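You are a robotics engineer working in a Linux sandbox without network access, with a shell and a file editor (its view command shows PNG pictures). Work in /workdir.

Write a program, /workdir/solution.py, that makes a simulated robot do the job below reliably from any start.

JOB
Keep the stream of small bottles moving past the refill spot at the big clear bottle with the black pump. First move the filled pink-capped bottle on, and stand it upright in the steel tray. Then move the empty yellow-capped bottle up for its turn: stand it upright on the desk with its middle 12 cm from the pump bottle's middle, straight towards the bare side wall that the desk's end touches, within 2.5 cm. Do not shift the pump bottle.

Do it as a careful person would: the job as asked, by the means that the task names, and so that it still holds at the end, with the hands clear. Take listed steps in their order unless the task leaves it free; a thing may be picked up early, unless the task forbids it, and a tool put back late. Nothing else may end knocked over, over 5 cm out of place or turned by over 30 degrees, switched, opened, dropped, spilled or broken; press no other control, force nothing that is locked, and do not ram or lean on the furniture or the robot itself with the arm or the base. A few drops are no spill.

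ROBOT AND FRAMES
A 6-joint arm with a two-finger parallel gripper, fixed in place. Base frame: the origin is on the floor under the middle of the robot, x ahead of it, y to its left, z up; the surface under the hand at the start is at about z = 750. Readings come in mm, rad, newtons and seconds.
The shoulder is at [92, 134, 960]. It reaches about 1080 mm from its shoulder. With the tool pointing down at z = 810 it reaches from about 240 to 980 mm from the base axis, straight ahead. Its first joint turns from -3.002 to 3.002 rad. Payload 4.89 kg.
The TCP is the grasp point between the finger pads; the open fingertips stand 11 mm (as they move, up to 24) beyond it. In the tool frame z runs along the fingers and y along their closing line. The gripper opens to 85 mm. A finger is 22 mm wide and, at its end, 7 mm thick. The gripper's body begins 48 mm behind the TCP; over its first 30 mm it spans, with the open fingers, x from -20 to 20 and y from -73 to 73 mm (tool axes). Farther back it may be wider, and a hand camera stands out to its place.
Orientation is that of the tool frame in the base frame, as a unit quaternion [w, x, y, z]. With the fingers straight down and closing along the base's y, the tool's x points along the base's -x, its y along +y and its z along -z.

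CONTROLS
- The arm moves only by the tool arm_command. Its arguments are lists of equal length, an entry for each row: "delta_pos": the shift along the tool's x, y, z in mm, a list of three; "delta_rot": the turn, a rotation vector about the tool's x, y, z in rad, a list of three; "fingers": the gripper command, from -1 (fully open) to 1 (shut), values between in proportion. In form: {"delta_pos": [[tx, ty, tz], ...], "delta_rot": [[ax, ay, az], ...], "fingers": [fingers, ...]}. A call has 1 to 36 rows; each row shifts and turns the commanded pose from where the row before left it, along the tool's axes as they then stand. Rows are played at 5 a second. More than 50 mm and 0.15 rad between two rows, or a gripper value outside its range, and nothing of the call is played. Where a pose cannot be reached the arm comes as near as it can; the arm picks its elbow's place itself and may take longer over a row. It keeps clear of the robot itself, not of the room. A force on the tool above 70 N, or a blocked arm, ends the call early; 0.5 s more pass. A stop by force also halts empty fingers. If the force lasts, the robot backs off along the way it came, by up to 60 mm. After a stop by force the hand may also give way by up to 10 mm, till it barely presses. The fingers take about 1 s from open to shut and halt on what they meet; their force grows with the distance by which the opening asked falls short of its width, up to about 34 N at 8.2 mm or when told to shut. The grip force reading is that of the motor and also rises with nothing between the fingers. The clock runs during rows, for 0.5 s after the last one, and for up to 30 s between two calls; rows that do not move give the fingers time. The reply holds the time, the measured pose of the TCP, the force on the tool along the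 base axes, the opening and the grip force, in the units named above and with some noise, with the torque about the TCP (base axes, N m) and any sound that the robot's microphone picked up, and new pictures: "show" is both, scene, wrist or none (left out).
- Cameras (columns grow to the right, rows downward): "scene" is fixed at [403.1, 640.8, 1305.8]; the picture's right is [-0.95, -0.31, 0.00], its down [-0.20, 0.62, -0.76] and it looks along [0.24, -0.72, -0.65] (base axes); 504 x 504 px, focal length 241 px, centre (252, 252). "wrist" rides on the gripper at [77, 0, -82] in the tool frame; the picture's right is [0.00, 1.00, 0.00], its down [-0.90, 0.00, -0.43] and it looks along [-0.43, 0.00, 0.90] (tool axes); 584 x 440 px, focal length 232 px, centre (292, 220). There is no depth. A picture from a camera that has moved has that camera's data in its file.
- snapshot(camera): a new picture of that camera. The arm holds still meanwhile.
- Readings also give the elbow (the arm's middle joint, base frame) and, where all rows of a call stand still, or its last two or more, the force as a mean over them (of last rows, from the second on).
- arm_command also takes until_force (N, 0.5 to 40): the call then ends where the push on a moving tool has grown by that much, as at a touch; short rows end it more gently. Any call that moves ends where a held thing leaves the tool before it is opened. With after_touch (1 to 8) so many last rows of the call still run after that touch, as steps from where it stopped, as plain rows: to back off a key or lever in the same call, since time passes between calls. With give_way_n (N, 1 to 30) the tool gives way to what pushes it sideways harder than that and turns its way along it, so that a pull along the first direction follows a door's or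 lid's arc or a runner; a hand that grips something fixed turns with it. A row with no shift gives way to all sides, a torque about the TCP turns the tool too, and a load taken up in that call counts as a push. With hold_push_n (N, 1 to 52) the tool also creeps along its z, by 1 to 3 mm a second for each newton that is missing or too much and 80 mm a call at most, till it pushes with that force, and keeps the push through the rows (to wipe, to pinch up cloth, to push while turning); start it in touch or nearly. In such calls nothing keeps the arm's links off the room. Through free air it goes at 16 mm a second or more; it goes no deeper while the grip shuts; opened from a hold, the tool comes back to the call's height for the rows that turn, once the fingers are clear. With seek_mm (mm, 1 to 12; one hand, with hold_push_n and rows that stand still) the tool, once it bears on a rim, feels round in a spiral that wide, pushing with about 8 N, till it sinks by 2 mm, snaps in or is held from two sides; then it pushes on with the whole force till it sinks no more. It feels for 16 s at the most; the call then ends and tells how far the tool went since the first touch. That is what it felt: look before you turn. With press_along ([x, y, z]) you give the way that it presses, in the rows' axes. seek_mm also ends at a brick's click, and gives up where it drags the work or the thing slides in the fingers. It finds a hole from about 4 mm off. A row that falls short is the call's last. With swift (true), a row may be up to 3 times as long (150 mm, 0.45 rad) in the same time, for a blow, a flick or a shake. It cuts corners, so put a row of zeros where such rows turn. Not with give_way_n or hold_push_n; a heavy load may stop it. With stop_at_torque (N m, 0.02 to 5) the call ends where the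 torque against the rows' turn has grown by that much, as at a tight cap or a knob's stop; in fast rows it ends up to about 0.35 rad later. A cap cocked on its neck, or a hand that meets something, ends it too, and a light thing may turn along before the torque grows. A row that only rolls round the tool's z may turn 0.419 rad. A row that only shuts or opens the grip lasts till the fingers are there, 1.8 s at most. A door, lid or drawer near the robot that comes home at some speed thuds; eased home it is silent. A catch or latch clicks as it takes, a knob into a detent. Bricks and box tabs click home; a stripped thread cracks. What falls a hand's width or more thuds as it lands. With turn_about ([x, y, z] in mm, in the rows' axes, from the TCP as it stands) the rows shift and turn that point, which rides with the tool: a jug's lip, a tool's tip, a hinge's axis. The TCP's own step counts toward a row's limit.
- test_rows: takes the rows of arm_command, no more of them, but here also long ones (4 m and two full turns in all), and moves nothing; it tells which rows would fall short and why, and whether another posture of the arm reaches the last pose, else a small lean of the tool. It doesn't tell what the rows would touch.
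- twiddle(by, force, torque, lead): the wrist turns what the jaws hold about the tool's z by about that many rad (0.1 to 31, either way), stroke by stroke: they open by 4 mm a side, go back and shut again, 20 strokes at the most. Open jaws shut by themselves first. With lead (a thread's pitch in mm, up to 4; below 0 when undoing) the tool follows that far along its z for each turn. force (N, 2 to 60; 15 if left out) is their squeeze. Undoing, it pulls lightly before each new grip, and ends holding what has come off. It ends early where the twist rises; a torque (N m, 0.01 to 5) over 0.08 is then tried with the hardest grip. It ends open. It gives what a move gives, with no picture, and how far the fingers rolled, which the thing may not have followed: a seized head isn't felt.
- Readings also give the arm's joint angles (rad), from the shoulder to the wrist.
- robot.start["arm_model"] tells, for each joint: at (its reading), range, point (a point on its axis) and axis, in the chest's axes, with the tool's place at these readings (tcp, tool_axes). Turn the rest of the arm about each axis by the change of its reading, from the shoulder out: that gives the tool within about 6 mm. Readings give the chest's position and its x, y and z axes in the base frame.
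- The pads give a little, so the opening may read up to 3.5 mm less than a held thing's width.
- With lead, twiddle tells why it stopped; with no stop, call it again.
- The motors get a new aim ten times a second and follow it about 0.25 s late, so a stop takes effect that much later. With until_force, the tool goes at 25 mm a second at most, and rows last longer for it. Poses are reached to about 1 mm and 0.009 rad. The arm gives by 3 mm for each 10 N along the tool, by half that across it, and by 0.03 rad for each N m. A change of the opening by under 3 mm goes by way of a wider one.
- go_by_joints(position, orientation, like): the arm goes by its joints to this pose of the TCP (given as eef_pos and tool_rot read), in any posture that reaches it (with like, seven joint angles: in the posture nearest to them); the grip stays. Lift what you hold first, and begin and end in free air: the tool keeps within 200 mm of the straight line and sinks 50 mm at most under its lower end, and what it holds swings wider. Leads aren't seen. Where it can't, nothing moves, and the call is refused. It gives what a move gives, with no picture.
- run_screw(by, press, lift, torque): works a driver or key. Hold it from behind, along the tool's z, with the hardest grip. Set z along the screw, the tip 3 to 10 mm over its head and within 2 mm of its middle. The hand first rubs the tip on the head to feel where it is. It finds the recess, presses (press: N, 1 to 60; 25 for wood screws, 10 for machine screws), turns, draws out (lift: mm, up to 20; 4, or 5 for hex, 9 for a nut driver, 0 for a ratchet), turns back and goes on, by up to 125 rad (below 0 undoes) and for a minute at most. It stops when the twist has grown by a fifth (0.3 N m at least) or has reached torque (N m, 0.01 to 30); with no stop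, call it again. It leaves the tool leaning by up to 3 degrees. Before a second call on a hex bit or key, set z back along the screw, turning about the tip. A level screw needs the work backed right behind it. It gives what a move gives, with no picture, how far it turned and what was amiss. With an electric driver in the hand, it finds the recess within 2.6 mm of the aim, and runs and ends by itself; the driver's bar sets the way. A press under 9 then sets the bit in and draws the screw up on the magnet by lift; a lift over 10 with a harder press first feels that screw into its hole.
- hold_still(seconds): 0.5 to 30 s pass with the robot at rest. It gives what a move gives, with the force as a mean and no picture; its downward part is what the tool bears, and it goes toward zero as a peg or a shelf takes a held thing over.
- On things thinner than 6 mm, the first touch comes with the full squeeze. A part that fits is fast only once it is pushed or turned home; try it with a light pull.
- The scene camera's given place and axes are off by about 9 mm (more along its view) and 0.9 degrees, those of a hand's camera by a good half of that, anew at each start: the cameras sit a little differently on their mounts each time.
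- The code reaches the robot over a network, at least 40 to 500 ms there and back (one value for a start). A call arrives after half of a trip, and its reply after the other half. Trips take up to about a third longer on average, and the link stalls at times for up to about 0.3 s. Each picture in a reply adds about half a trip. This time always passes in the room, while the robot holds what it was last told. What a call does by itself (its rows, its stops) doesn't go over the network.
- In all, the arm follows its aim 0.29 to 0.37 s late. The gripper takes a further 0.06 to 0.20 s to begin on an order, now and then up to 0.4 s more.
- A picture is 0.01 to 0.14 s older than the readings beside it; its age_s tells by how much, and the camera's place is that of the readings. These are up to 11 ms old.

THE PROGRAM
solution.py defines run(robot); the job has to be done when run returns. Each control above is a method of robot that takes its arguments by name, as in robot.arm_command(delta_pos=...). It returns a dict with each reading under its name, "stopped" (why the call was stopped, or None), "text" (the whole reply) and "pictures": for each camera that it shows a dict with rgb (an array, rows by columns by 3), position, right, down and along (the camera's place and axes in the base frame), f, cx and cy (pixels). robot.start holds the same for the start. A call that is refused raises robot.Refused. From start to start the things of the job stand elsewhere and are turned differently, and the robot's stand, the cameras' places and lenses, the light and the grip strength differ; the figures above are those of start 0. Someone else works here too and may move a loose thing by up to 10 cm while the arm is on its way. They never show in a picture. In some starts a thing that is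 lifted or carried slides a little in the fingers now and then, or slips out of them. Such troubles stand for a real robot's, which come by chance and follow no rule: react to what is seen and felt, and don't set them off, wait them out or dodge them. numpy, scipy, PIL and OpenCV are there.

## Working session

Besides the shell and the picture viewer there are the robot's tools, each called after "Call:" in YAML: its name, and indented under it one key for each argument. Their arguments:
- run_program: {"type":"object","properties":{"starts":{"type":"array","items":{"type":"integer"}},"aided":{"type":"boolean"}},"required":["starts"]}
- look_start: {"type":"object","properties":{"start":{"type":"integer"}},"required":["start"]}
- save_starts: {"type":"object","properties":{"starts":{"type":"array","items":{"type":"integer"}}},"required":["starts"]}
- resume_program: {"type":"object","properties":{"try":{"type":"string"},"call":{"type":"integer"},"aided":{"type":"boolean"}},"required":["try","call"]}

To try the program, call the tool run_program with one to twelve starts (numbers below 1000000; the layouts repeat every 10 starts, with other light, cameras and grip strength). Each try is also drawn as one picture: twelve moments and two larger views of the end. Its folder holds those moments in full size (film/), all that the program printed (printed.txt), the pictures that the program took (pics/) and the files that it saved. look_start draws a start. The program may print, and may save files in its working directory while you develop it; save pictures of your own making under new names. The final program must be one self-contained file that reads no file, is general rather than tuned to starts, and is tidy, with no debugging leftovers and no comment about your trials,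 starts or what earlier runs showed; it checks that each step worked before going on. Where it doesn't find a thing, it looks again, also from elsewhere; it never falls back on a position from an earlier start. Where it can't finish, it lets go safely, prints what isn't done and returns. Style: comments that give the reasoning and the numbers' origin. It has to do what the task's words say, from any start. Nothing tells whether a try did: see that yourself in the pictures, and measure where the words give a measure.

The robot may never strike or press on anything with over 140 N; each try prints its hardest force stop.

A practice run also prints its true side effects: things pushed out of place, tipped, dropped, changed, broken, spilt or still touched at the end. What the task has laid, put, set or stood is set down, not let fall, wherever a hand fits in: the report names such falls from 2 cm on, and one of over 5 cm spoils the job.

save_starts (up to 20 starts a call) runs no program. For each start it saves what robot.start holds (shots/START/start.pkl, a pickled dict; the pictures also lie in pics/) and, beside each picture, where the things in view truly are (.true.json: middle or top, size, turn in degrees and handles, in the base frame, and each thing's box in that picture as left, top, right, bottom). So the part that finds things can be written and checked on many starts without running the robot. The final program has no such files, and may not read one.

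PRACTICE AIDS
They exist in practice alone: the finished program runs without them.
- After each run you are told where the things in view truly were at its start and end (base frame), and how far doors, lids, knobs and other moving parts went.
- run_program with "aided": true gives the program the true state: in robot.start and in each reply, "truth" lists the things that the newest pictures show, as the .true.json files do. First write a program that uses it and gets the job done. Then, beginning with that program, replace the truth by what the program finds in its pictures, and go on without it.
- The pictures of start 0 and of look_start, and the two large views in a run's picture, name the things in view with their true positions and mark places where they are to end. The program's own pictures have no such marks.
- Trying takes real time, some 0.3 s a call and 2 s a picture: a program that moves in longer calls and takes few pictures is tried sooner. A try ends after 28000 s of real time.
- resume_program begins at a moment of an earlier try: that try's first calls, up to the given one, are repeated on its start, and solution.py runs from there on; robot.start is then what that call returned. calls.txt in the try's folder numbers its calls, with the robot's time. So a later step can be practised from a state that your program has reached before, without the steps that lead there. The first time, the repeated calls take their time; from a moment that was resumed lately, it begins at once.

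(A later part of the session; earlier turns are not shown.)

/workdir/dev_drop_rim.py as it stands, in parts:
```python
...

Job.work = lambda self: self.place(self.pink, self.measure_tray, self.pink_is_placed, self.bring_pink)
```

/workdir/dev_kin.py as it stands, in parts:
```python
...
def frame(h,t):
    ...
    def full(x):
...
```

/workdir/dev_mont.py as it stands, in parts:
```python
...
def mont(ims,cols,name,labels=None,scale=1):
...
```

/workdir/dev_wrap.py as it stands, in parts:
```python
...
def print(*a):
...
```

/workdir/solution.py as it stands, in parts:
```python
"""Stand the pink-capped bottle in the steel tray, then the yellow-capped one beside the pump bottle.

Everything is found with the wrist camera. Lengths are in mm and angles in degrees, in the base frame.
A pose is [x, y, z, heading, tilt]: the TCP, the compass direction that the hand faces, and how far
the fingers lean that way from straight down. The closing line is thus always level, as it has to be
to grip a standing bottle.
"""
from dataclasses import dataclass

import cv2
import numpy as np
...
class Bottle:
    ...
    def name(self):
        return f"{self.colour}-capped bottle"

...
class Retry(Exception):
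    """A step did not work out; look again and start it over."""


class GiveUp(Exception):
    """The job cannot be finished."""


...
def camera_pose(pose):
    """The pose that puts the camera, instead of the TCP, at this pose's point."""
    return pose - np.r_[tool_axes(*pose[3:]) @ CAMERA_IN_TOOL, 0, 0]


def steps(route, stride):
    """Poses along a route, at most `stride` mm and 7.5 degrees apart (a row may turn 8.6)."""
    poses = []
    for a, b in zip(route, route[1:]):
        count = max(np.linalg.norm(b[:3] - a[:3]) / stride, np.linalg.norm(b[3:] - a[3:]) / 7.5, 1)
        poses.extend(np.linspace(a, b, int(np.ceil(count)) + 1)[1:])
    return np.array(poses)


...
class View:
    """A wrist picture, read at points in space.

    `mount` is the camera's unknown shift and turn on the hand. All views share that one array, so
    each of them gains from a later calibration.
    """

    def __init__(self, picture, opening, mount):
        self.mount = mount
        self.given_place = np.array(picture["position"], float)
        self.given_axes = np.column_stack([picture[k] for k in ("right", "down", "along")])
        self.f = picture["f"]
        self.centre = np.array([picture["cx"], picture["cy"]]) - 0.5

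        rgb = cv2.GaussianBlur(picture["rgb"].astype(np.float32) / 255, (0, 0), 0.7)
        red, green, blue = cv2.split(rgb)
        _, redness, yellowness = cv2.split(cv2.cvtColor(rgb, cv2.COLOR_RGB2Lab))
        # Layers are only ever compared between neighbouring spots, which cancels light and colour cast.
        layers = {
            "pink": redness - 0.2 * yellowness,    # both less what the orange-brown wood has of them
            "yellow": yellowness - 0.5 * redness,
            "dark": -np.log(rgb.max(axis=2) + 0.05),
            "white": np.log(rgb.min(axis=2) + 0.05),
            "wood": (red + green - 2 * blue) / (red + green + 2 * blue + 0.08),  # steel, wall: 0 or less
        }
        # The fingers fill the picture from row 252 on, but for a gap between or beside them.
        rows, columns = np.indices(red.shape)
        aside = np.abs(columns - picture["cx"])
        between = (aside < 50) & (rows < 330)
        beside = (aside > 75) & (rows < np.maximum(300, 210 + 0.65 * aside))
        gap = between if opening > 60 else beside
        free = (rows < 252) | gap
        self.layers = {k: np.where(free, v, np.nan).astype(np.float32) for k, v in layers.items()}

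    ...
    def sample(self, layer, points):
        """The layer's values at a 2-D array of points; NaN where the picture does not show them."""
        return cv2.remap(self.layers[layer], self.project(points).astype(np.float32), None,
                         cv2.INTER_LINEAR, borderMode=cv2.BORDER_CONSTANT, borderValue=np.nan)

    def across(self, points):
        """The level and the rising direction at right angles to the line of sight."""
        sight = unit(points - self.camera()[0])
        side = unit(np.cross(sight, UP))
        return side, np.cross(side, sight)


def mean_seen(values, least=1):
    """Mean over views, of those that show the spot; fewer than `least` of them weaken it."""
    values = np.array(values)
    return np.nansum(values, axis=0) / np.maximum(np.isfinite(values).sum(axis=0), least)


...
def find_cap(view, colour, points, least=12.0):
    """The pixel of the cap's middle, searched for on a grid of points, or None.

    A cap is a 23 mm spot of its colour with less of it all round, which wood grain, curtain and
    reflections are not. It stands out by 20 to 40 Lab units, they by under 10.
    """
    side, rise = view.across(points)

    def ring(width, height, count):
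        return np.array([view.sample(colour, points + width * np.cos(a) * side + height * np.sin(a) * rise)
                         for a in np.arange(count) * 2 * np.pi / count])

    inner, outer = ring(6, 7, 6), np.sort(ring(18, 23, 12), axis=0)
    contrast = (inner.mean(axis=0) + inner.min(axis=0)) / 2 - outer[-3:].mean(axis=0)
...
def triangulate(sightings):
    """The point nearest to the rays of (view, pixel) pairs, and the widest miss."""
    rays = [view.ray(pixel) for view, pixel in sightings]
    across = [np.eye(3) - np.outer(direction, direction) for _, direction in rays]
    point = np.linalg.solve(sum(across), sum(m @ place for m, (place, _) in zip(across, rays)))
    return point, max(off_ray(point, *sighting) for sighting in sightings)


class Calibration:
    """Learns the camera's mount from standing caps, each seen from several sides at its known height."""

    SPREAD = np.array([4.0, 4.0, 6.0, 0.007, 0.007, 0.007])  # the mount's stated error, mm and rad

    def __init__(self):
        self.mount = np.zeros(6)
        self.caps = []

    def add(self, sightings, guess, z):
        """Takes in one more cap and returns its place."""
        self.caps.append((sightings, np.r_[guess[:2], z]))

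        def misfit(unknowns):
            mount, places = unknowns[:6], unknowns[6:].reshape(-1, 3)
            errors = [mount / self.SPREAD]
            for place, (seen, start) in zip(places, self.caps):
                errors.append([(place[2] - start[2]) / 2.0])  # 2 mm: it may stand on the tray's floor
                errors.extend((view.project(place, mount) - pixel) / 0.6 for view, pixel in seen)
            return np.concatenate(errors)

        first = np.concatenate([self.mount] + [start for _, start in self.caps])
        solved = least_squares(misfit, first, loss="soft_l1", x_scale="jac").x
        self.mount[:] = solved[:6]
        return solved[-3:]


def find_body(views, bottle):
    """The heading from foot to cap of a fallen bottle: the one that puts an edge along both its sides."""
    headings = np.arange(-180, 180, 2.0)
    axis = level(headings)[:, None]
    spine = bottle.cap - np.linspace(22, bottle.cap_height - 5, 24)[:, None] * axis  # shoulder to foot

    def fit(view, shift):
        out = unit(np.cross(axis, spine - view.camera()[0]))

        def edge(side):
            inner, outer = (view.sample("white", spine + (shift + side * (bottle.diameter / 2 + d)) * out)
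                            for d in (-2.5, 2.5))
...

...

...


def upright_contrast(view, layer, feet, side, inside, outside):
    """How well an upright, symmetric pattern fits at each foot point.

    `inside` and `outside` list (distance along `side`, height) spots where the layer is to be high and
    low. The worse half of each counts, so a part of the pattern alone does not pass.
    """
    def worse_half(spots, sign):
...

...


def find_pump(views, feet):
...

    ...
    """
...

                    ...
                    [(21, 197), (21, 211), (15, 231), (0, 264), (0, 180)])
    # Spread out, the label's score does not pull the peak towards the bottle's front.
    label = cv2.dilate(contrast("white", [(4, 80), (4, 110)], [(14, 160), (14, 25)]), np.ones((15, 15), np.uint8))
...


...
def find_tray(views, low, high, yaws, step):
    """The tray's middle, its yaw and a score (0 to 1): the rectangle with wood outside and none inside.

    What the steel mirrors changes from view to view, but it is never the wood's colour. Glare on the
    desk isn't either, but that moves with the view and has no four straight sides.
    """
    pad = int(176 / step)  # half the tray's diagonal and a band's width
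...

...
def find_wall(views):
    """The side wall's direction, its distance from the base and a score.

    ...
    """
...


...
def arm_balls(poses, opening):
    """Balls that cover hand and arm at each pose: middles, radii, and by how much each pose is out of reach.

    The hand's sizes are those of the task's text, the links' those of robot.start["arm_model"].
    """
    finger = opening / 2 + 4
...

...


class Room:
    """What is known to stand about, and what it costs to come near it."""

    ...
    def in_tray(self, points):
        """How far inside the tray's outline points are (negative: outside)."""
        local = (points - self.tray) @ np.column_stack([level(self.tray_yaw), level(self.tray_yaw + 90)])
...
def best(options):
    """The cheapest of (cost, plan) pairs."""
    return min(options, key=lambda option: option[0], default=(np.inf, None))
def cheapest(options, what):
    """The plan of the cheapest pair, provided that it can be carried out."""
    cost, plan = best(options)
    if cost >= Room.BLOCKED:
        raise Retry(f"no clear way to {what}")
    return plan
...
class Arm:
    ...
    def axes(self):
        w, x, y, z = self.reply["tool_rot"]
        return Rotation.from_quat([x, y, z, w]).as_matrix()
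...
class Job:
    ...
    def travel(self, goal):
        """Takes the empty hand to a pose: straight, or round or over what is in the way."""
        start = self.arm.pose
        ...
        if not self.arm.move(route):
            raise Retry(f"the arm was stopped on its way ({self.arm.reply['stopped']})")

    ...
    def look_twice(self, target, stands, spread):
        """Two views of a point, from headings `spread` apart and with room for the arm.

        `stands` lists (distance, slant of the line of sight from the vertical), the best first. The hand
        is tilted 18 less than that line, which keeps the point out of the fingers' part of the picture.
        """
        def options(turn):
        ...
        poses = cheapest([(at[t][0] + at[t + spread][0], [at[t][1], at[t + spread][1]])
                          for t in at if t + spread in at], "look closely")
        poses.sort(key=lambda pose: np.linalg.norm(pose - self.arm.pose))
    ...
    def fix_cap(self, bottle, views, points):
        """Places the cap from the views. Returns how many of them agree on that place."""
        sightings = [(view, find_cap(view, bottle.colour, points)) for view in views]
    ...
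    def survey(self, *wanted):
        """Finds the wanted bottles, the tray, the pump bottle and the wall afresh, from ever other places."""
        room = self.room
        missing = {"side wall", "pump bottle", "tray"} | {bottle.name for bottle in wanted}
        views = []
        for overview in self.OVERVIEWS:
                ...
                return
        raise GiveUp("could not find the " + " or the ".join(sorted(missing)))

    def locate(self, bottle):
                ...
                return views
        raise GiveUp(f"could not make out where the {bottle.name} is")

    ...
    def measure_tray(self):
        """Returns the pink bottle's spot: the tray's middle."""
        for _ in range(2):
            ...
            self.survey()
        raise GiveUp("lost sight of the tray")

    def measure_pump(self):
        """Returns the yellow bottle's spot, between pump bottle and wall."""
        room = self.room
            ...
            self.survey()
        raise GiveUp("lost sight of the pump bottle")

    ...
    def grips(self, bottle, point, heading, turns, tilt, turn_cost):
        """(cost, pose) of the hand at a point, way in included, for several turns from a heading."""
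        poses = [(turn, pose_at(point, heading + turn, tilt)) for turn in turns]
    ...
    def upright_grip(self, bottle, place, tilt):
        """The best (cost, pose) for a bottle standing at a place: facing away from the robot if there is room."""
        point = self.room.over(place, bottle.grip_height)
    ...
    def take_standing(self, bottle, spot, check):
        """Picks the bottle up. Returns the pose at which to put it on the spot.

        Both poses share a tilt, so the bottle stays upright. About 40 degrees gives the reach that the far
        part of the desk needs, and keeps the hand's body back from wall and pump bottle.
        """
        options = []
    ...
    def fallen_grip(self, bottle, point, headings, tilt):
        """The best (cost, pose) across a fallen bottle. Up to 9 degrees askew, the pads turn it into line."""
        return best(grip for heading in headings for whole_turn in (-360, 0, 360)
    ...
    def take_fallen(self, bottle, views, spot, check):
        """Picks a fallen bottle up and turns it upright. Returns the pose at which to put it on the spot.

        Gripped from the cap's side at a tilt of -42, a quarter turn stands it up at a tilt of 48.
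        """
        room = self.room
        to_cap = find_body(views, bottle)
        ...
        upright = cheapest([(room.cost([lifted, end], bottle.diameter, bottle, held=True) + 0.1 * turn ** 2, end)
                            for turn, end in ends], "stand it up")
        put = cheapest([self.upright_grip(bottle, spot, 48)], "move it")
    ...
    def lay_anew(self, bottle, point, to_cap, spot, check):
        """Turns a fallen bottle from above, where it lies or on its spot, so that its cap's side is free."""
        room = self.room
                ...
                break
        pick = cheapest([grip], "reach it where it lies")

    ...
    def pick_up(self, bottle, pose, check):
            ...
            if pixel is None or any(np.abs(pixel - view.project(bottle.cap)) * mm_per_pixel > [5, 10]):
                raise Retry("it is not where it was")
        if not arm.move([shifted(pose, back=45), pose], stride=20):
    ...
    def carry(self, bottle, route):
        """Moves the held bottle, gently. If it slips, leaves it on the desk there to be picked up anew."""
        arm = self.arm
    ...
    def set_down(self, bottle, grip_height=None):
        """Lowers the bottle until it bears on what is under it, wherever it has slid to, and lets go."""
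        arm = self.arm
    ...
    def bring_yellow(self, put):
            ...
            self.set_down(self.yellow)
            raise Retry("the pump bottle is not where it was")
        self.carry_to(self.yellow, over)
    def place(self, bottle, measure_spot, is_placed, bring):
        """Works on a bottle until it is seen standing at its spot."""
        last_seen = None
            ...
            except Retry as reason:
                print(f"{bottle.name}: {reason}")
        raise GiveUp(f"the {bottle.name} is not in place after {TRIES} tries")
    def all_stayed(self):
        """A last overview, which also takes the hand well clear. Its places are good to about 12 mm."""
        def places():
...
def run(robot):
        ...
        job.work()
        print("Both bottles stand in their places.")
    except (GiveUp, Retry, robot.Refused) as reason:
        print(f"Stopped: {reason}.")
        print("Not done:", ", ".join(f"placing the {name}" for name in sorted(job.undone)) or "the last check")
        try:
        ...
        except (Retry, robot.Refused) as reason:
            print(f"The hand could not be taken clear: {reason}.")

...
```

Call:
run_program:
  starts: [40,51,52,54,55,57,58,59]
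  aided: true

```text
start 40: the program ran to its end; ended at 108 s after 58 calls; force stops 0; side effects: none; picture: runs/010_start40/film.png
truly, at the start (base frame, mm): pink-capped travel bottle middle [700.0, -111.0, 790.0], turned -90.0 degrees; steel tray top [800.0, 119.0, 753.0], turned -2.0 degrees; tall yellow-capped travel bottle middle [600.0, -497.0, 797.0], turned -79.0 degrees; desk top top [860.0, -20.0, 750.0], turned -90.0 degrees; lens solution bottle middle [858.0, -277.0, 856.0], turned -83.0 degrees; pink flip lid middle [700.0, -111.0, 837.0], turned to -0.0 degrees (shut 0.0, open 150.0); bottle cap middle [700.0, -111.0, 824.0], turned -90.0 degrees; steel tray middle [800.0, 119.0, 759.0], turned 0.0 degrees
truly, at the end (base frame, mm): pink-capped travel bottle middle [801.0, 119.0, 794.0], turned -49.0 degrees; steel tray top [800.0, 119.0, 753.0], turned -2.0 degrees; tall yellow-capped travel bottle middle [600.0, -497.0, 797.0], turned -79.0 degrees; desk top top [860.0, -20.0, 750.0], turned -90.0 degrees; lens solution bottle middle [858.0, -277.0, 856.0], turned -83.0 degrees; pink flip lid middle [801.0, 119.0, 841.0], turned to -0.0 degrees (shut 0.0, open 150.0); bottle cap middle [801.0, 119.0, 828.0], turned -49.0 degrees; steel tray middle [800.0, 119.0, 759.0], turned 0.0 degrees; pump head middle [858.0, -275.0, 998.0], slid to -0.0 (shut 0.0, open 13.0); screw pump middle [858.0, -277.0, 865.0], turned -83.0 degrees
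truly, parts that move: pink flip lid turns from 0 (shut) to 150 (open) degrees: -0 at the start, -0 to -0 on the way, -0 at the end; pump head slides from 0 (shut) to 13 (open) mm: -0 at the start, -0 to -0 on the way, -0 at the end; yellow flip lid turns from 0 (shut) to 150 (open) degrees: -0 at the start, -0 to -0 on the way, -0 at the end
DEV lost pink [695.6   7.7 827.4  21.1  40.4]
pink-capped bottle: the bottle slipped, or was stopped on its way

start 51: the program ran to its end; ended at 312 s after 152 calls; force stops 0; side effects: none; picture: runs/010_start51/film.png
truly, at the start (base frame, mm): pink-capped travel bottle middle [728.0, 70.0, 790.0], turned -90.0 degrees; steel tray top [828.0, 300.0, 753.0], turned -2.0 degrees; tall yellow-capped travel bottle middle [697.0, -203.0, 797.0], turned 21.0 degrees; desk top top [960.0, -20.0, 750.0], turned -90.0 degrees; lens solution bottle middle [886.0, -96.0, 856.0], turned -83.0 degrees; yellow flip lid middle [697.0, -203.0, 850.0], turned to -0.0 degrees (shut 0.0, open 150.0); bottle cap middle [697.0, -203.0, 837.0], turned 21.0 degrees; bottle cap middle [728.0, 70.0, 824.0], turned -90.0 degrees; pump head middle [886.0, -94.0, 998.0], slid to -0.0 (shut 0.0, open 13.0)
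truly, at the end (base frame, mm): pink-capped travel bottle middle [831.0, 305.0, 794.0], turned 90.0 degrees; steel tray top [828.0, 300.0, 753.0], turned -2.0 degrees; tall yellow-capped travel bottle middle [697.0, -203.0, 797.0], turned 21.0 degrees; desk top top [960.0, -20.0, 750.0], turned -90.0 degrees; lens solution bottle middle [886.0, -96.0, 856.0], turned -83.0 degrees; pink flip lid middle [832.0, 305.0, 841.0], turned to -0.0 degrees (shut 0.0, open 150.0); bottle cap middle [831.0, 305.0, 828.0], turned 90.0 degrees; steel tray middle [828.0, 300.0, 759.0], turned 0.0 degrees; funnel middle [950.0, 529.0, 781.0], turned -50.0 degrees; pump head middle [886.0, -94.0, 998.0], slid to -0.0 (shut 0.0, open 13.0); screw pump middle [886.0, -96.0, 865.0], turned -83.0 degrees
truly, parts that move: yellow flip lid turns from 0 (shut) to 150 (open) degrees: -0 at the start, -0 to -0 on the way, -0 at the end; pump head slides from 0 (shut) to 13 (open) mm: -0 at the start, -0 to -0 on the way, -0 at the end; pink flip lid turns from 0 (shut) to 150 (open) degrees: -0 at the start, -0 to -0 on the way, -0 at the end; top desk drawer slides from 0 (shut) to 390 (open) mm: 0 at the start, 0 to 0 on the way, 0 at the end
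DEV lost pink [726.  203.9 827.   -2.1  59.7]
pink-capped bottle: the bottle slipped, or was stopped on its way
pink-capped bottle: the fingers did not close on its body
pink-capped bottle: the fingers did not close on its body
pink-capped bottle: the fingers did not close on its body
pink-capped bottle: the fingers did not close on its body
pink-capped bottle: the fingers did not close on its body
pink-capped bottle: the fingers did not close on its body

start 52: the program ran to its end; ended at 163 s after 76 calls; force stops 0; side effects: none; picture: runs/010_start52/film.png
truly, at the start (base frame, mm): pink-capped travel bottle middle [750.0, 188.0, 790.0], turned -90.0 degrees; steel tray top [850.0, 418.0, 753.0], turned -2.0 degrees; tall yellow-capped travel bottle middle [688.0, -88.0, 797.0], turned 161.0 degrees; desk top top [910.0, 30.0, 750.0], turned -90.0 degrees; lens solution bottle middle [908.0, 22.0, 856.0], turned -83.0 degrees; yellow flip lid middle [688.0, -88.0, 850.0], turned to -0.0 degrees (shut 0.0, open 150.0); bottle cap middle [688.0, -88.0, 837.0], turned 161.0 degrees
truly, at the end (base frame, mm): pink-capped travel bottle middle [847.0, 417.0, 794.0], turned -29.0 degrees; steel tray top [850.0, 418.0, 753.0], turned -2.0 degrees; tall yellow-capped travel bottle middle [688.0, -88.0, 797.0], turned 161.0 degrees; desk top top [910.0, 30.0, 750.0], turned -90.0 degrees; lens solution bottle middle [908.0, 22.0, 856.0], turned -83.0 degrees; pink flip lid middle [846.0, 417.0, 841.0], turned to -0.0 degrees (shut 0.0, open 150.0); bottle cap middle [847.0, 417.0, 828.0], turned -29.0 degrees; steel tray middle [850.0, 418.0, 759.0], turned 0.0 degrees; funnel middle [900.0, 579.0, 781.0], turned -50.0 degrees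; pump head middle [908.0, 24.0, 998.0], slid to -0.0 (shut 0.0, open 13.0); screw pump middle [908.0, 22.0, 865.0], turned -83.0 degrees; top desk drawer middle [843.0, 652.0, 614.0], slid to 0.0 (shut 0.0, open 390.0)
truly, parts that move: yellow flip lid turns from 0 (shut) to 150 (open) degrees: -0 at the start, -0 to -0 on the way, -0 at the end; pink flip lid turns from 0 (shut) to 150 (open) degrees: -0 at the start, -0 to -0 on the way, -0 at the end; pump head slides from 0 (shut) to 13 (open) mm: -0 at the start, -0 to -0 on the way, -0 at the end; top desk drawer slides from 0 (shut) to 390 (open) mm: 0 at the start, 0 to 0 on the way, 0 at the end
DEV lost pink [750.1 305.7 826.1  27.2  39.9]
pink-capped bottle: the bottle slipped, or was stopped on its way
pink-capped bottle: laid so that it can be stood up

start 54: the program ran to its end; ended at 165 s after 92 calls; force stops 0; side effects: none; picture: runs/010_start54/film.png
truly, at the start (base frame, mm): pink-capped travel bottle middle [700.0, -93.0, 790.0], turned -90.0 degrees; steel tray top [800.0, 137.0, 753.0], turned -2.0 degrees; tall yellow-capped travel bottle middle [584.0, -384.0, 797.0], turned -13.0 degrees; desk top top [860.0, -20.0, 750.0], turned -90.0 degrees; lens solution bottle middle [858.0, -259.0, 856.0], turned -83.0 degrees; pink flip lid middle [700.0, -93.0, 837.0], turned to -0.0 degrees (shut 0.0, open 150.0); bottle cap middle [700.0, -93.0, 824.0], turned -90.0 degrees; steel tray middle [800.0, 137.0, 759.0], turned 0.0 degrees
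truly, at the end (base frame, mm): pink-capped travel bottle middle [803.0, 133.0, 794.0], turned -6.0 degrees; steel tray top [800.0, 137.0, 753.0], turned -2.0 degrees; tall yellow-capped travel bottle middle [584.0, -384.0, 797.0], turned -13.0 degrees; desk top top [860.0, -20.0, 750.0], turned -90.0 degrees; lens solution bottle middle [858.0, -259.0, 856.0], turned -83.0 degrees; pink flip lid middle [803.0, 133.0, 841.0], turned to -0.0 degrees (shut 0.0, open 150.0); bottle cap middle [803.0, 133.0, 828.0], turned -6.0 degrees; steel tray middle [800.0, 137.0, 759.0], turned 0.0 degrees; pump head middle [858.0, -257.0, 998.0], slid to -0.0 (shut 0.0, open 13.0); screw pump middle [858.0, -259.0, 865.0], turned -83.0 degrees
truly, parts that move: pink flip lid turns from 0 (shut) to 150 (open) degrees: -0 at the start, -0 to -0 on the way, -0 at the end; yellow flip lid turns from 0 (shut) to 150 (open) degrees: -0 at the start, -0 to -0 on the way, -0 at the end; pump head slides from 0 (shut) to 13 (open) mm: -0 at the start, -0 to -0 on the way, -0 at the end
DEV lost pink [698.   61.4 827.2  38.9  40.3]
pink-capped bottle: the bottle slipped, or was stopped on its way
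pink-capped bottle: the fingers did not close on its body
pink-capped bottle: laid so that it can be stood up

start 55: the program ran to its end; ended at 119 s after 58 calls; force stops 0; side effects: none; picture: runs/010_start55/film.png
truly, at the start (base frame, mm): pink-capped travel bottle middle [814.0, 120.0, 790.0], turned -90.0 degrees; steel tray top [914.0, 350.0, 753.0], turned -2.0 degrees; tall yellow-capped travel bottle middle [743.0, -220.0, 797.0], turned 61.0 degrees; desk top top [910.0, 30.0, 750.0], turned -90.0 degrees; lens solution bottle middle [972.0, -46.0, 856.0], turned -83.0 degrees; pink flip lid middle [814.0, 120.0, 837.0], turned to -0.0 degrees (shut 0.0, open 150.0); bottle cap middle [814.0, 120.0, 824.0], turned -90.0 degrees
truly, at the end (base frame, mm): pink-capped travel bottle middle [913.0, 347.0, 794.0], turned -112.0 degrees; steel tray top [914.0, 350.0, 753.0], turned -2.0 degrees; tall yellow-capped travel bottle middle [743.0, -220.0, 797.0], turned 61.0 degrees; desk top top [910.0, 30.0, 750.0], turned -90.0 degrees; lens solution bottle middle [972.0, -46.0, 856.0], turned -83.0 degrees; pink flip lid middle [913.0, 347.0, 841.0], turned to -0.0 degrees (shut 0.0, open 150.0); bottle cap middle [913.0, 347.0, 828.0], turned -112.0 degrees; steel tray middle [914.0, 350.0, 759.0], turned 0.0 degrees; funnel middle [900.0, 579.0, 781.0], turned -50.0 degrees
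truly, parts that move: pink flip lid turns from 0 (shut) to 150 (open) degrees: -0 at the start, -0 to -0 on the way, -0 at the end; yellow flip lid turns from 0 (shut) to 150 (open) degrees: -0 at the start, -0 to -0 on the way, -0 at the end; pump head slides from 0 (shut) to 13 (open) mm: -0 at the start, -0 to -0 on the way, -0 at the end
DEV lost pink [810.3 234.4 827.9  -7.4  59.8]
pink-capped bottle: the bottle slipped, or was stopped on its way

start 57: the program ran to its end; ended at 180 s after 91 calls; force stops 0; side effects: none; picture: runs/010_start57/film.png
truly, at the start (base frame, mm): pink-capped travel bottle middle [800.0, -104.0, 790.0], turned -90.0 degrees; steel tray top [900.0, 126.0, 753.0], turned -2.0 degrees; tall yellow-capped travel bottle middle [696.0, -291.0, 797.0], turned 42.0 degrees; desk top top [960.0, -20.0, 750.0], turned -90.0 degrees; lens solution bottle middle [958.0, -270.0, 856.0], turned -83.0 degrees; pink flip lid middle [800.0, -104.0, 837.0], turned to -0.0 degrees (shut 0.0, open 150.0); bottle cap middle [800.0, -104.0, 824.0], turned -90.0 degrees; yellow flip lid middle [696.0, -291.0, 850.0], turned to -0.0 degrees (shut 0.0, open 150.0); bottle cap middle [696.0, -291.0, 837.0], turned 42.0 degrees; steel tray middle [900.0, 126.0, 759.0], turned 0.0 degrees
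truly, at the end (base frame, mm): pink-capped travel bottle middle [904.0, 126.0, 794.0], turned -155.0 degrees; steel tray top [900.0, 126.0, 753.0], turned -2.0 degrees; tall yellow-capped travel bottle middle [696.0, -291.0, 797.0], turned 42.0 degrees; desk top top [960.0, -20.0, 750.0], turned -90.0 degrees; lens solution bottle middle [958.0, -270.0, 856.0], turned -83.0 degrees; pink flip lid middle [903.0, 126.0, 841.0], turned to -0.0 degrees (shut 0.0, open 150.0); bottle cap middle [904.0, 126.0, 828.0], turned -155.0 degrees; steel tray middle [900.0, 126.0, 759.0], turned 0.0 degrees; screw pump middle [958.0, -270.0, 865.0], turned -83.0 degrees
truly, parts that move: pink flip lid turns from 0 (shut) to 150 (open) degrees: -0 at the start, -0 to -0 on the way, -0 at the end; yellow flip lid turns from 0 (shut) to 150 (open) degrees: -0 at the start, -0 to -0 on the way, -0 at the end; pump head slides from 0 (shut) to 13 (open) mm: -0 at the start, -0 to -0 on the way, -0 at the end
DEV lost pink [795.8  12.2 828.3  31.4   5. ]
pink-capped bottle: the bottle slipped, or was stopped on its way
pink-capped bottle: laid so that it can be stood up
pink-capped bottle: the bottle slipped, or was stopped on its way

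start 58: the program ran to its end; ended at 100 s after 58 calls; force stops 0; side effects: none; picture: runs/010_start58/film.png
truly, at the start (base frame, mm): pink-capped travel bottle middle [700.0, 80.0, 790.0], turned -90.0 degrees; steel tray top [800.0, 310.0, 753.0], turned -2.0 degrees; tall yellow-capped travel bottle middle [663.0, -371.0, 797.0], turned 3.0 degrees; desk top top [860.0, 30.0, 750.0], turned -90.0 degrees; lens solution bottle middle [858.0, -86.0, 856.0], turned -83.0 degrees; yellow flip lid middle [663.0, -371.0, 850.0], turned to -0.0 degrees (shut 0.0, open 150.0); bottle cap middle [663.0, -371.0, 837.0], turned 3.0 degrees; pump head middle [858.0, -84.0, 998.0], slid to -0.0 (shut 0.0, open 13.0); screw pump middle [858.0, -86.0, 865.0], turned -83.0 degrees; pink flip lid middle [700.0, 80.0, 837.0], turned to -0.0 degrees (shut 0.0, open 150.0); bottle cap middle [700.0, 80.0, 824.0], turned -90.0 degrees
truly, at the end (base frame, mm): pink-capped travel bottle middle [798.0, 307.0, 794.0], turned -104.0 degrees; steel tray top [800.0, 310.0, 753.0], turned -2.0 degrees; tall yellow-capped travel bottle middle [663.0, -371.0, 797.0], turned 3.0 degrees; desk top top [860.0, 30.0, 750.0], turned -90.0 degrees; lens solution bottle middle [858.0, -86.0, 856.0], turned -83.0 degrees; pink flip lid middle [798.0, 307.0, 841.0], turned to -0.0 degrees (shut 0.0, open 150.0); bottle cap middle [798.0, 307.0, 828.0], turned -104.0 degrees; steel tray middle [800.0, 310.0, 759.0], turned 0.0 degrees; funnel middle [850.0, 579.0, 781.0], turned -50.0 degrees; pump head middle [858.0, -84.0, 998.0], slid to -0.0 (shut 0.0, open 13.0); screw pump middle [858.0, -86.0, 865.0], turned -83.0 degrees
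truly, parts that move: yellow flip lid turns from 0 (shut) to 150 (open) degrees: -0 at the start, -0 to -0 on the way, -0 at the end; pump head slides from 0 (shut) to 13 (open) mm: -0 at the start, -0 to -0 on the way, -0 at the end; pink flip lid turns from 0 (shut) to 150 (open) degrees: -0 at the start, -0 to -0 on the way, -0 at the end
DEV lost pink [695.3 191.  828.2  -7.8  40.1]
pink-capped bottle: the bottle slipped, or was stopped on its way

start 59: the program ran to its end; ended at 118 s after 58 calls; force stops 0; side effects: none; picture: runs/010_start59/film.png
truly, at the start (base frame, mm): pink-capped travel bottle middle [832.0, 20.0, 790.0], turned -90.0 degrees; steel tray top [932.0, 250.0, 753.0], turned -2.0 degrees; tall yellow-capped travel bottle middle [778.0, -419.0, 797.0], turned -121.0 degrees; desk top top [960.0, -70.0, 750.0], turned -90.0 degrees; lens solution bottle middle [990.0, -146.0, 856.0], turned -83.0 degrees
truly, at the end (base frame, mm): pink-capped travel bottle middle [934.0, 248.0, 794.0], turned 64.0 degrees; steel tray top [932.0, 250.0, 753.0], turned -2.0 degrees; desk top top [960.0, -70.0, 750.0], turned -90.0 degrees; lens solution bottle middle [990.0, -146.0, 856.0], turned -83.0 degrees; pink flip lid middle [934.0, 248.0, 841.0], turned to -0.0 degrees (shut 0.0, open 150.0); bottle cap middle [934.0, 248.0, 828.0], turned 64.0 degrees; steel tray middle [932.0, 250.0, 759.0], turned 0.0 degrees; funnel middle [950.0, 479.0, 781.0], turned -50.0 degrees
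truly, parts that move: pink flip lid turns from 0 (shut) to 150 (open) degrees: -0 at the start, -0 to -0 on the way, -0 at the end; pump head slides from 0 (shut) to 13 (open) mm: -0 at the start, -0 to -0 on the way, -0 at the end; top desk drawer slides from 0 (shut) to 390 (open) mm: 0 at the start, 0 to 0 on the way, 0 at the end
DEV lost pink [826.5 158.4 826.5   5.9  40.2]
pink-capped bottle: the bottle slipped, or was stopped on its way
```

```bash
cd /workdir && for s in 51 54 57; do echo == $s; grep -E "fallen|turn |right|slip |down|located|pre" runs/010_start$s/dev.txt | grep -v joints | cut -c1-130 | head -14; done; python dev_calls.py runs/010_start51 38 45 | cut -c1-200;  python dev_calls.py runs/010_start57 56 64 | cut -c1-200
python - <<'E'
import pickle,numpy as np,glob
from dev_mont import mont
ims=[];lab=[]
for s,idx in ((51,(35,37,40)),(54,(35,37,40))):
    L=pickle.load(open(f'runs/010_start{s}/calls.pkl','rb'))
    for i in idx:
        r=L[i-1]['rep'];ims.append(r['pictures']['wrist']['rgb'][::-1,::-1]);lab.append(f'{s}:{i}')
    tr=r['truth'];print({k:v['centre'] for k,v in tr.items() if 'pink' in k})
mont(ims,3,'pics/m.png',lab)
E
```

```text
== 51
[15] located pink [727.2  70.2 825.6] spot [828. 298. 768.] [-1.1  0.1  5.6  0.   0.  -0. ]
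[18] pre [-0.2 -0.9]
[27] slip time: 52.5
[37] located pink [654.9 198.6 760.9] spot [830. 300. 768.] [-1.1  0.1  5.6  0.   0.  -0. ]
[37] fallen [683.1 191.6 778. ] 166.0
[37] turn [683.1 191.6 793.  166.    0. ] [ 683.1  191.6  823.  -164.3    0. ]
[40] pre [-0.1  3.4]
[53] located pink [654.2 192.3 761. ] spot [828. 298. 768.] [-1.1  0.1  5.6  0.   0.  -0. ]
[53] fallen [681.8 183.4 778. ] 162.0
[53] turn [681.8 183.4 793.  162.    0. ] [ 681.8  183.4  823.  -124.9    0. ]
[56] pre [0.1 3.5]
[69] located pink [659.3 205.8 761.3] spot [830. 300. 768.] [-1.1  0.1  5.6  0.   0.  -0. ]
[69] fallen [686.2 194.9 778. ] 158.0
[69] turn [686.2 194.9 793.  158.    0. ] [ 686.2  194.9  823.  -164.1    0. ]
== 54
[15] located pink [699.5 -93.  826.3] spot [804. 138. 768.] [-4.1 -2.3 -4.9  0.  -0.   0. ]
[18] pre [ 0.1 -0.9]
[27] slip time: 44.2
[37] located pink [722.3 148.9 772.5] spot [802. 136. 768.] [-4.1 -2.3 -4.9  0.  -0.   0. ]
[37] fallen [713.3 121.4 781. ] 72.0
[37] turn [713.3 121.4 793.   72.    0. ] [ 713.3  121.4  823.  -170.3    0. ]
[40] pre [-1.7  0.1]
[53] located pink [721.5 149.8 771. ] spot [800. 134. 768.] [-4.1 -2.3 -4.9  0.  -0.   0. ]
[53] fallen [712.5 122.3 781. ] 72.0
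[53] turn [712.5 122.3 793.   72.    0. ] [ 712.5  122.3  823.  -170.3    0. ]
[60] down 14.700000000000045 25.9
[71] located pink [684.9 118.2 768.2] spot [802. 136. 768.] [-4.1 -2.3 -4.9  0.  -0.   0. ]
[71] fallen [713.5 123.2 781. ] -170.0
[71] right [ 713.5  123.2  781.  -170.   -42. ] [713.5 123.2 838.    9.8  48. ] [802.  136.  800.   74.6  48. ]
== 57
[15] located pink [ 799.5 -103.2  825.8] spot [900. 122. 768.] [ 2.5 -0.2  0.9  0.   0.  -0. ]
[18] pre [-0.1 -0.7]
[27] slip time: 52.1
[37] located pink [868.2 -26.  762.5] spot [902. 124. 768.] [ 2.5 -0.2  0.9  0.   0.  -0. ]
[37] fallen [839.2 -26.  778. ] 0.0
[37] turn [839.2 -26.  778.    0.    0. ] [839.2 -26.  808.   98.2   0. ]
[40] pre [-0.2 -1.1]
[44] down 1.5 27.9
[55] located pink [834.1  -0.2 767.4] spot [904. 126. 768.] [ 2.5 -0.2  0.9  0.   0.  -0. ]
[55] fallen [837.2 -29.1 778. ] 96.0
[55] right [837.2 -29.1 778.   96.  -42. ] [837.2 -29.1 835.   -2.   48. ] [904.  126.  800.   72.9  48. ]
[58] pre [-1.6 -3.2]
[61] slip time: 117.1
[71] located pink [836.7  -0.7 767.8] spot [902. 124. 768.] [ 2.5 -0.2  0.9  0.   0.  -0. ]
38 arm_ 16 t76 [683.4 191.5 903.5 166.    0.1] w 85.0 F [-0.5, 0.1, -0.1] None [] 
39 arm_ 1 t77 [683.4 191.5 903.5 166.    0.1] w 66.0 F [0.3, 0.6, 1.0] None [] 
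40 snapshot
41 arm_ 8 t80 [683.  192.3 793.4 166.    0.2] w 66.0 F [-0.4, 0.3, 0.0] None [] 
42 arm_ 1 t82 [683.  192.  796.4 166.   -0. ] w 19.7 F [-1.3, -1.3, 7.0] None [] 
43 arm_ 1 t85 [684.2 193.  801.4 166.    0.1] w 50.6 F [0.5, 0.5, -0.7] None [] 
44 arm_ 6 t87 [682.9 191.9 882.8 166.    0. ] w 50.6 F [0.0, 0.1, -0.2] None [] 
45 arm_ 1 t89 [683.  191.8 882.6 166.    0. ] w 85.2 F [-0.1, -0.2, -0.4] None [] 
56 arm_ 12 t108 [832.2  17.8 869.6  96.2 -41.9] w 85.5 F [0.4, 0.5, -0.8] None [] 
57 arm_ 1 t110 [832.2  17.7 869.6  96.2 -41.9] w 66.1 F [0.4, -0.2, -0.3] None [] 
58 snapshot
59 arm_ 8 t113 [836.9 -29.3 779.2  96.2 -41.9] w 66.1 F [-0.2, 0.4, 0.1] None [] 
60 arm_ 1 t115 [836.6 -29.8 779.6  95.9 -41.9] w 27.9 F [-0.6, -0.1, 0.4] None [] 
61 arm_ 22 t117 [837.8 -31.9 834.5  79.8 -27.1] w 0.1 F [0.1, -1.7, 0.7] stopped in row 8: the held thing left the tool; the commanded pose is now the measured one ['stopped in row 8: the held thing l
62 arm_ 6 t119 [837.6 -29.4 924.6  80.  -27.4] w 0.1 F [0.3, -0.4, 0.6] None [] 
63 arm_ 1 t122 [837.6 -29.4 924.5  80.  -27.4] w 85.0 F [-0.1, -0.3, -0.8] None [] 
64 arm_ 11 t125 [ 788.4   65.2 1039.1   27.8   16.7] w 85.0 F [0.3, -0.5, -0.4] None [] Traceback (most recent call last):
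  File "<stdin>", line 8, in <module>
AttributeError: 'list' object has no attribute 'items'
```

View /workdir/pics/m.png

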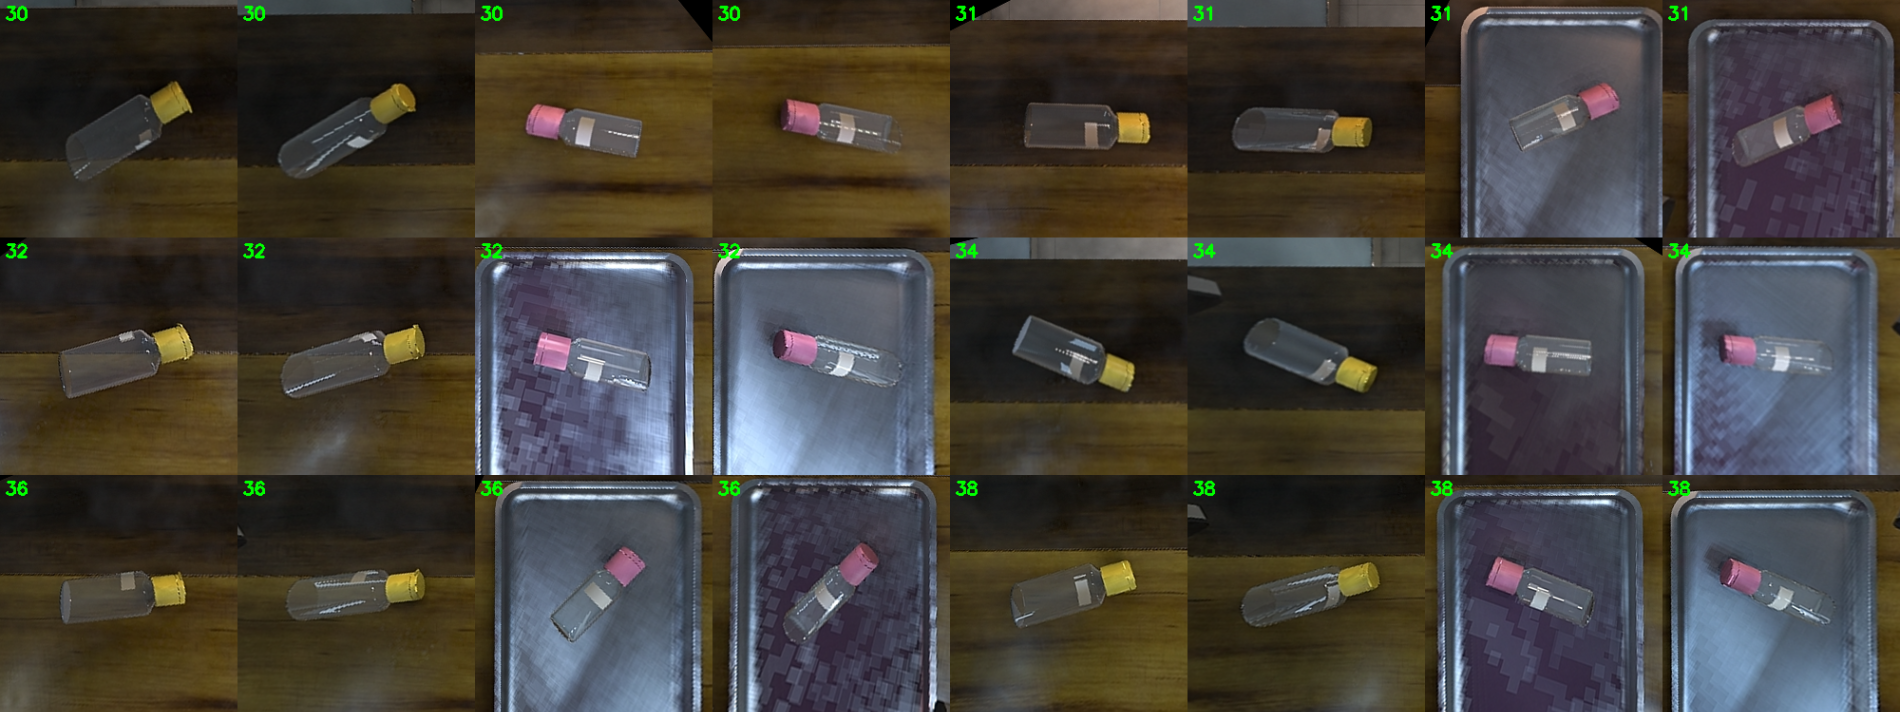

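```bash
cd /workdir && cp core.py core_v2.py && cat > core.py <<'E'
"""Stand the pink-capped bottle in the steel tray, then the yellow-capped one beside the pump bottle.

For each bottle the robot measures where it is and where it belongs, moves it, and measures both again.
It repeats this until the bottle is seen standing in place, which also makes up for a slip, a fall or
a thing moved by someone else. Everything is found with the wrist camera.

Lengths are in mm and angles in degrees, in the base frame. A pose is [x, y, z, heading, tilt]: the TCP,
the direction that the hand faces, and how far the fingers lean that way from straight down. The closing
line is thus always level, as it has to be to grip a bottle on a desk.
"""
from dataclasses import dataclass
from itertools import combinations

import cv2
import numpy as np
from scipy.optimize import least_squares
from scipy.spatial.transform import Rotation

# Given by the task and the robot's description.
DESK = 750.0
GOAL_DISTANCE = 120.0
FULL_OPENING = 85.0
CAMERA_IN_TOOL = np.array([77.0, 0.0, -82.0])
ARM_ROOT = np.array([60.0, 0.0, 960.0])  # the first joint's axis, at shoulder height
REACH_LOW, REACH_HIGH = np.array([470.0, -700.0]), np.array([1130.0, 660.0])  # the desk within reach

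# Sizes of the things.
TRAY_SIZE = np.array([270.0, 170.0])  # over the rim
TRAY_SLOPE = 15.0                     # the width of its sloping sides
TRAY_RIM, TRAY_FLOOR = 18.0, 3.0      # heights over the desk
PUMP_RADIUS, PUMP_HEIGHT = 45.0, 255.0  # a cylinder round the 82 x 43 bottle and its pump

FALLEN_GRIP_HEIGHT = 28.0  # as low as can be: the closing fingertips reach 25 below the TCP
TRIES = 8                  # per bottle: a fall takes up to three, so there is room for several mishaps
UP = np.array([0.0, 0.0, 1.0])


@dataclass
class Bottle:
    colour: str
    diameter: float
    height: float      # to the top of the lid
    cap_height: float  # to the middle of the cap, which is 23 wide and 26 tall
    lift: float        # how high its foot is carried: low, so that a slip is only a short fall
    cap: np.ndarray = None  # where the cap's middle was last seen

    @property
    def name(self):
        return f"{self.colour}-capped bottle"

    @property
    def grip_height(self):
        return self.height - 43  # the palm is 48 behind the TCP: the pads are on the body, the lid is free

    @property
    def standing(self):
        return self.cap[2] > DESK + self.cap_height - 22  # fallen, even across the tray's rim, it is lower

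    @property
    def opening(self):
        # A standing bottle tips at a touch, so it gets 19 a side. A fallen one may lie close to the rim.
        return self.diameter + (38 if self.standing else 16)


class Retry(Exception):
    """A step did not work out; look again and start it over."""


class GiveUp(Exception):
    """The job cannot be finished."""


# ---------------------------------------------------------------- geometry

def unit(v):
    return v / np.linalg.norm(v, axis=-1, keepdims=True)


def level(heading):
    angle = np.radians(heading)
    return np.stack([np.cos(angle), np.sin(angle), np.zeros_like(angle)], -1)


def bearing(v):
    return np.degrees(np.arctan2(v[1], v[0]))


def apart(a, b):
    return np.linalg.norm(a[:2] - b[:2])


def tool_axes(heading, tilt):
    return Rotation.from_euler("ZY", np.stack([heading, 180.0 - tilt], -1), degrees=True).as_matrix()


def pose_at(point, heading, tilt):
    return np.r_[point, heading, tilt].astype(float)


def shifted(pose, up=0.0, back=0.0, short=0.0):
    """The pose raised, drawn back along the fingers, or moved level against its heading."""
    return pose + np.r_[up * UP - back * tool_axes(*pose[3:])[:, 2] - short * level(pose[3]), 0, 0]


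def before(grip):
    """Where the way in to a grip begins: the hand is still higher than any cap, and the bottle in view."""
    return shifted(grip, up=40, back=70)


def camera_pose(pose):
    """The pose that puts the camera, instead of the TCP, at this pose's point."""
    return pose - np.r_[tool_axes(*pose[3:]) @ CAMERA_IN_TOOL, 0, 0]


def steps(route, stride):
    """Poses along a route, at most `stride` mm and 7.5 degrees apart (a row may turn 8.6)."""
    poses = []
    for a, b in zip(route, route[1:]):
        count = max(np.linalg.norm(b[:3] - a[:3]) / stride, np.linalg.norm(b[3:] - a[3:]) / 7.5, 1)
        poses.extend(np.linspace(a, b, int(np.ceil(count)) + 1)[1:])
    return np.array(poses)


def grid(low, high, z, step):
    x, y = np.meshgrid(np.arange(low[0], high[0], step), np.arange(low[1], high[1], step), indexing="ij")
    return np.dstack([x, y, np.full(x.shape, z)])


def grid_around(point, reach, z, step):
    return grid(point - reach, point + reach, z, step)


# ---------------------------------------------------------------- seeing

class View:
    """A wrist picture, read at points in space.

    `mount` is the camera's unknown shift and turn on the hand. All views share that one array, so each
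    of them gains from a later calibration.
    """

    def __init__(self, picture, opening, mount):
        self.mount = mount
        self.given_place = np.array(picture["position"], float)
        self.given_axes = np.column_stack([picture[k] for k in ("right", "down", "along")])
        self.f = picture["f"]
        self.centre = np.array([picture["cx"], picture["cy"]]) - 0.5

        rgb = cv2.GaussianBlur(picture["rgb"].astype(np.float32) / 255, (0, 0), 0.7)
        red, green, blue = cv2.split(rgb)
        _, redness, yellowness = cv2.split(cv2.cvtColor(rgb, cv2.COLOR_RGB2Lab))
        # Layers are only ever compared between neighbouring spots, which cancels light and colour cast.
        layers = {
            "pink": redness - 0.2 * yellowness,  # both less what the orange-brown wood has of them
            "yellow": yellowness - 0.5 * redness,
            "dark": -np.log(rgb.max(axis=2) + 0.05),
            "white": np.log(rgb.min(axis=2) + 0.05),
            "wood": (red + green - 2 * blue) / (red + green + 2 * blue + 0.08),  # wood over 0.2, steel 0
        }
        # The fingers fill the picture from row 252 on: open, but for a gap between them; shut, but for
        # a wedge on either side.
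        rows, columns = np.indices(red.shape)
        aside = np.abs(columns - picture["cx"])
        between = (aside < 50) & (rows < 330)
        beside = (aside > 75) & (rows < np.maximum(300, 210 + 0.65 * aside))
        free = (rows < 252) | (between if opening > 60 else beside)
        self.layers = {k: np.where(free, v, np.nan).astype(np.float32) for k, v in layers.items()}

    def camera(self, mount=None):
        mount = self.mount if mount is None else mount
        return (self.given_place + self.given_axes @ mount[:3],
                self.given_axes @ Rotation.from_rotvec(mount[3:]).as_matrix())

    def project(self, points, mount=None):
        place, axes = self.camera(mount)
        local = (points - place) @ axes
        return self.centre + self.f * local[..., :2] / np.maximum(local[..., 2:], 1.0)

    def ray(self, pixel):
        place, axes = self.camera()
        return place, unit(axes @ np.r_[(pixel - self.centre) / self.f, 1.0])

    def sample(self, layer, points):
        """The layer's values at a 2-D array of points; NaN where the picture does not show them."""
        return cv2.remap(self.layers[layer], self.project(points).astype(np.float32), None,
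                         cv2.INTER_LINEAR, borderMode=cv2.BORDER_CONSTANT, borderValue=np.nan)

    def across(self, points):
        """The level and the rising direction at right angles to the line of sight."""
        sight = unit(points - self.camera()[0])
        side = unit(np.cross(sight, UP))
        return side, np.cross(side, sight)


def mean_seen(values, least=1):
    """Mean over views, of those that show the spot; fewer than `least` of them weaken it."""
    values = np.array(values)
    return np.nansum(values, axis=0) / np.maximum(np.isfinite(values).sum(axis=0), least)


def peak(points, score):
    index = np.unravel_index(score.argmax(), score.shape)
    return points[index], score[index]


def find_cap(view, colour, points, least=12.0):
    """The pixel of the cap's middle, searched for on a grid of points, or None.

    A cap is a 23 mm spot of its colour with less of it all round, which wood grain, curtain and
    reflections are not. It stands out by 20 to 40 Lab units, they by under 10.
    """
    side, rise = view.across(points)

    def ring(width, height, count):
        return np.array([view.sample(colour, points + width * np.cos(a) * side + height * np.sin(a) * rise)
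                         for a in np.arange(count) * 2 * np.pi / count])

    inner, outer = ring(6, 7, 6), np.sort(ring(18, 23, 12), axis=0)
    contrast = (inner.mean(axis=0) + inner.min(axis=0)) / 2 - outer[-3:].mean(axis=0)
    point, score = peak(points, np.nan_to_num(contrast))
    if score < least:
        return None

    # The middle of its outline, in a patch seen square on at 0.5 mm a pixel. Closing fills highlights,
    # and opening by 10 mm takes off the lid's hinge.
    side, rise = view.across(point)
    a, b = np.meshgrid(*[np.arange(-26, 26.1, 0.5)] * 2)
    points = point + a[..., None] * side + b[..., None] * rise
    patch, radius = view.sample(colour, points), np.hypot(a / 19, b / 23)
    own = np.nanmedian(patch[radius < 0.4])
    around = np.nanpercentile(patch[(radius > 0.95) & (radius < 1.15)], 75)
    outline = ((patch > around + 0.4 * (own - around)) & (radius < 1.1)).astype(np.uint8)
    outline = cv2.morphologyEx(outline, cv2.MORPH_CLOSE, np.ones((5, 5), np.uint8))
    outline = cv2.morphologyEx(outline, cv2.MORPH_OPEN, cv2.getStructuringElement(cv2.MORPH_ELLIPSE, (21, 21)))
    return view.project(points[outline > 0].mean(axis=0)) if outline.any() else None


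def triangulate(sightings):
    """The point nearest to the rays of (view, pixel) pairs, and the widest miss."""
    rays = [view.ray(pixel) for view, pixel in sightings]
    across = [np.eye(3) - np.outer(direction, direction) for _, direction in rays]
    point = np.linalg.solve(sum(across), sum(m @ place for m, (place, _) in zip(across, rays)))
    return point, max(np.linalg.norm(np.cross(point - place, direction)) for place, direction in rays)


class Calibration:
    """Learns the camera's mount from standing caps, each seen from several sides at its known height."""

    SPREAD = np.array([4.0, 4.0, 6.0, 0.007, 0.007, 0.007])  # the mount's stated error, mm and rad
    PIXEL_ERROR = 0.6   # of a cap's middle
    HEIGHT_ERROR = 2.0  # the bottle may stand on the tray's floor

    def __init__(self):
        self.mount = np.zeros(6)
        self.caps = []

    def add(self, sightings, guess, z):
        """Takes in one more cap and returns its place."""
        self.caps.append((sightings, np.r_[guess[:2], z]))

        def misfit(unknowns):
            mount, places = unknowns[:6], unknowns[6:].reshape(-1, 3)
            errors = [mount / self.SPREAD]
            for place, (seen, start) in zip(places, self.caps):
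                errors.append([(place[2] - start[2]) / self.HEIGHT_ERROR])
                errors.extend((view.project(place, mount) - pixel) / self.PIXEL_ERROR for view, pixel in seen)
            return np.concatenate(errors)

        first = np.concatenate([self.mount] + [start for _, start in self.caps])
        solved = least_squares(misfit, first, loss="soft_l1", x_scale="jac").x
        self.mount[:] = solved[:6]
        return solved[-3:]


def find_body(views, bottle):
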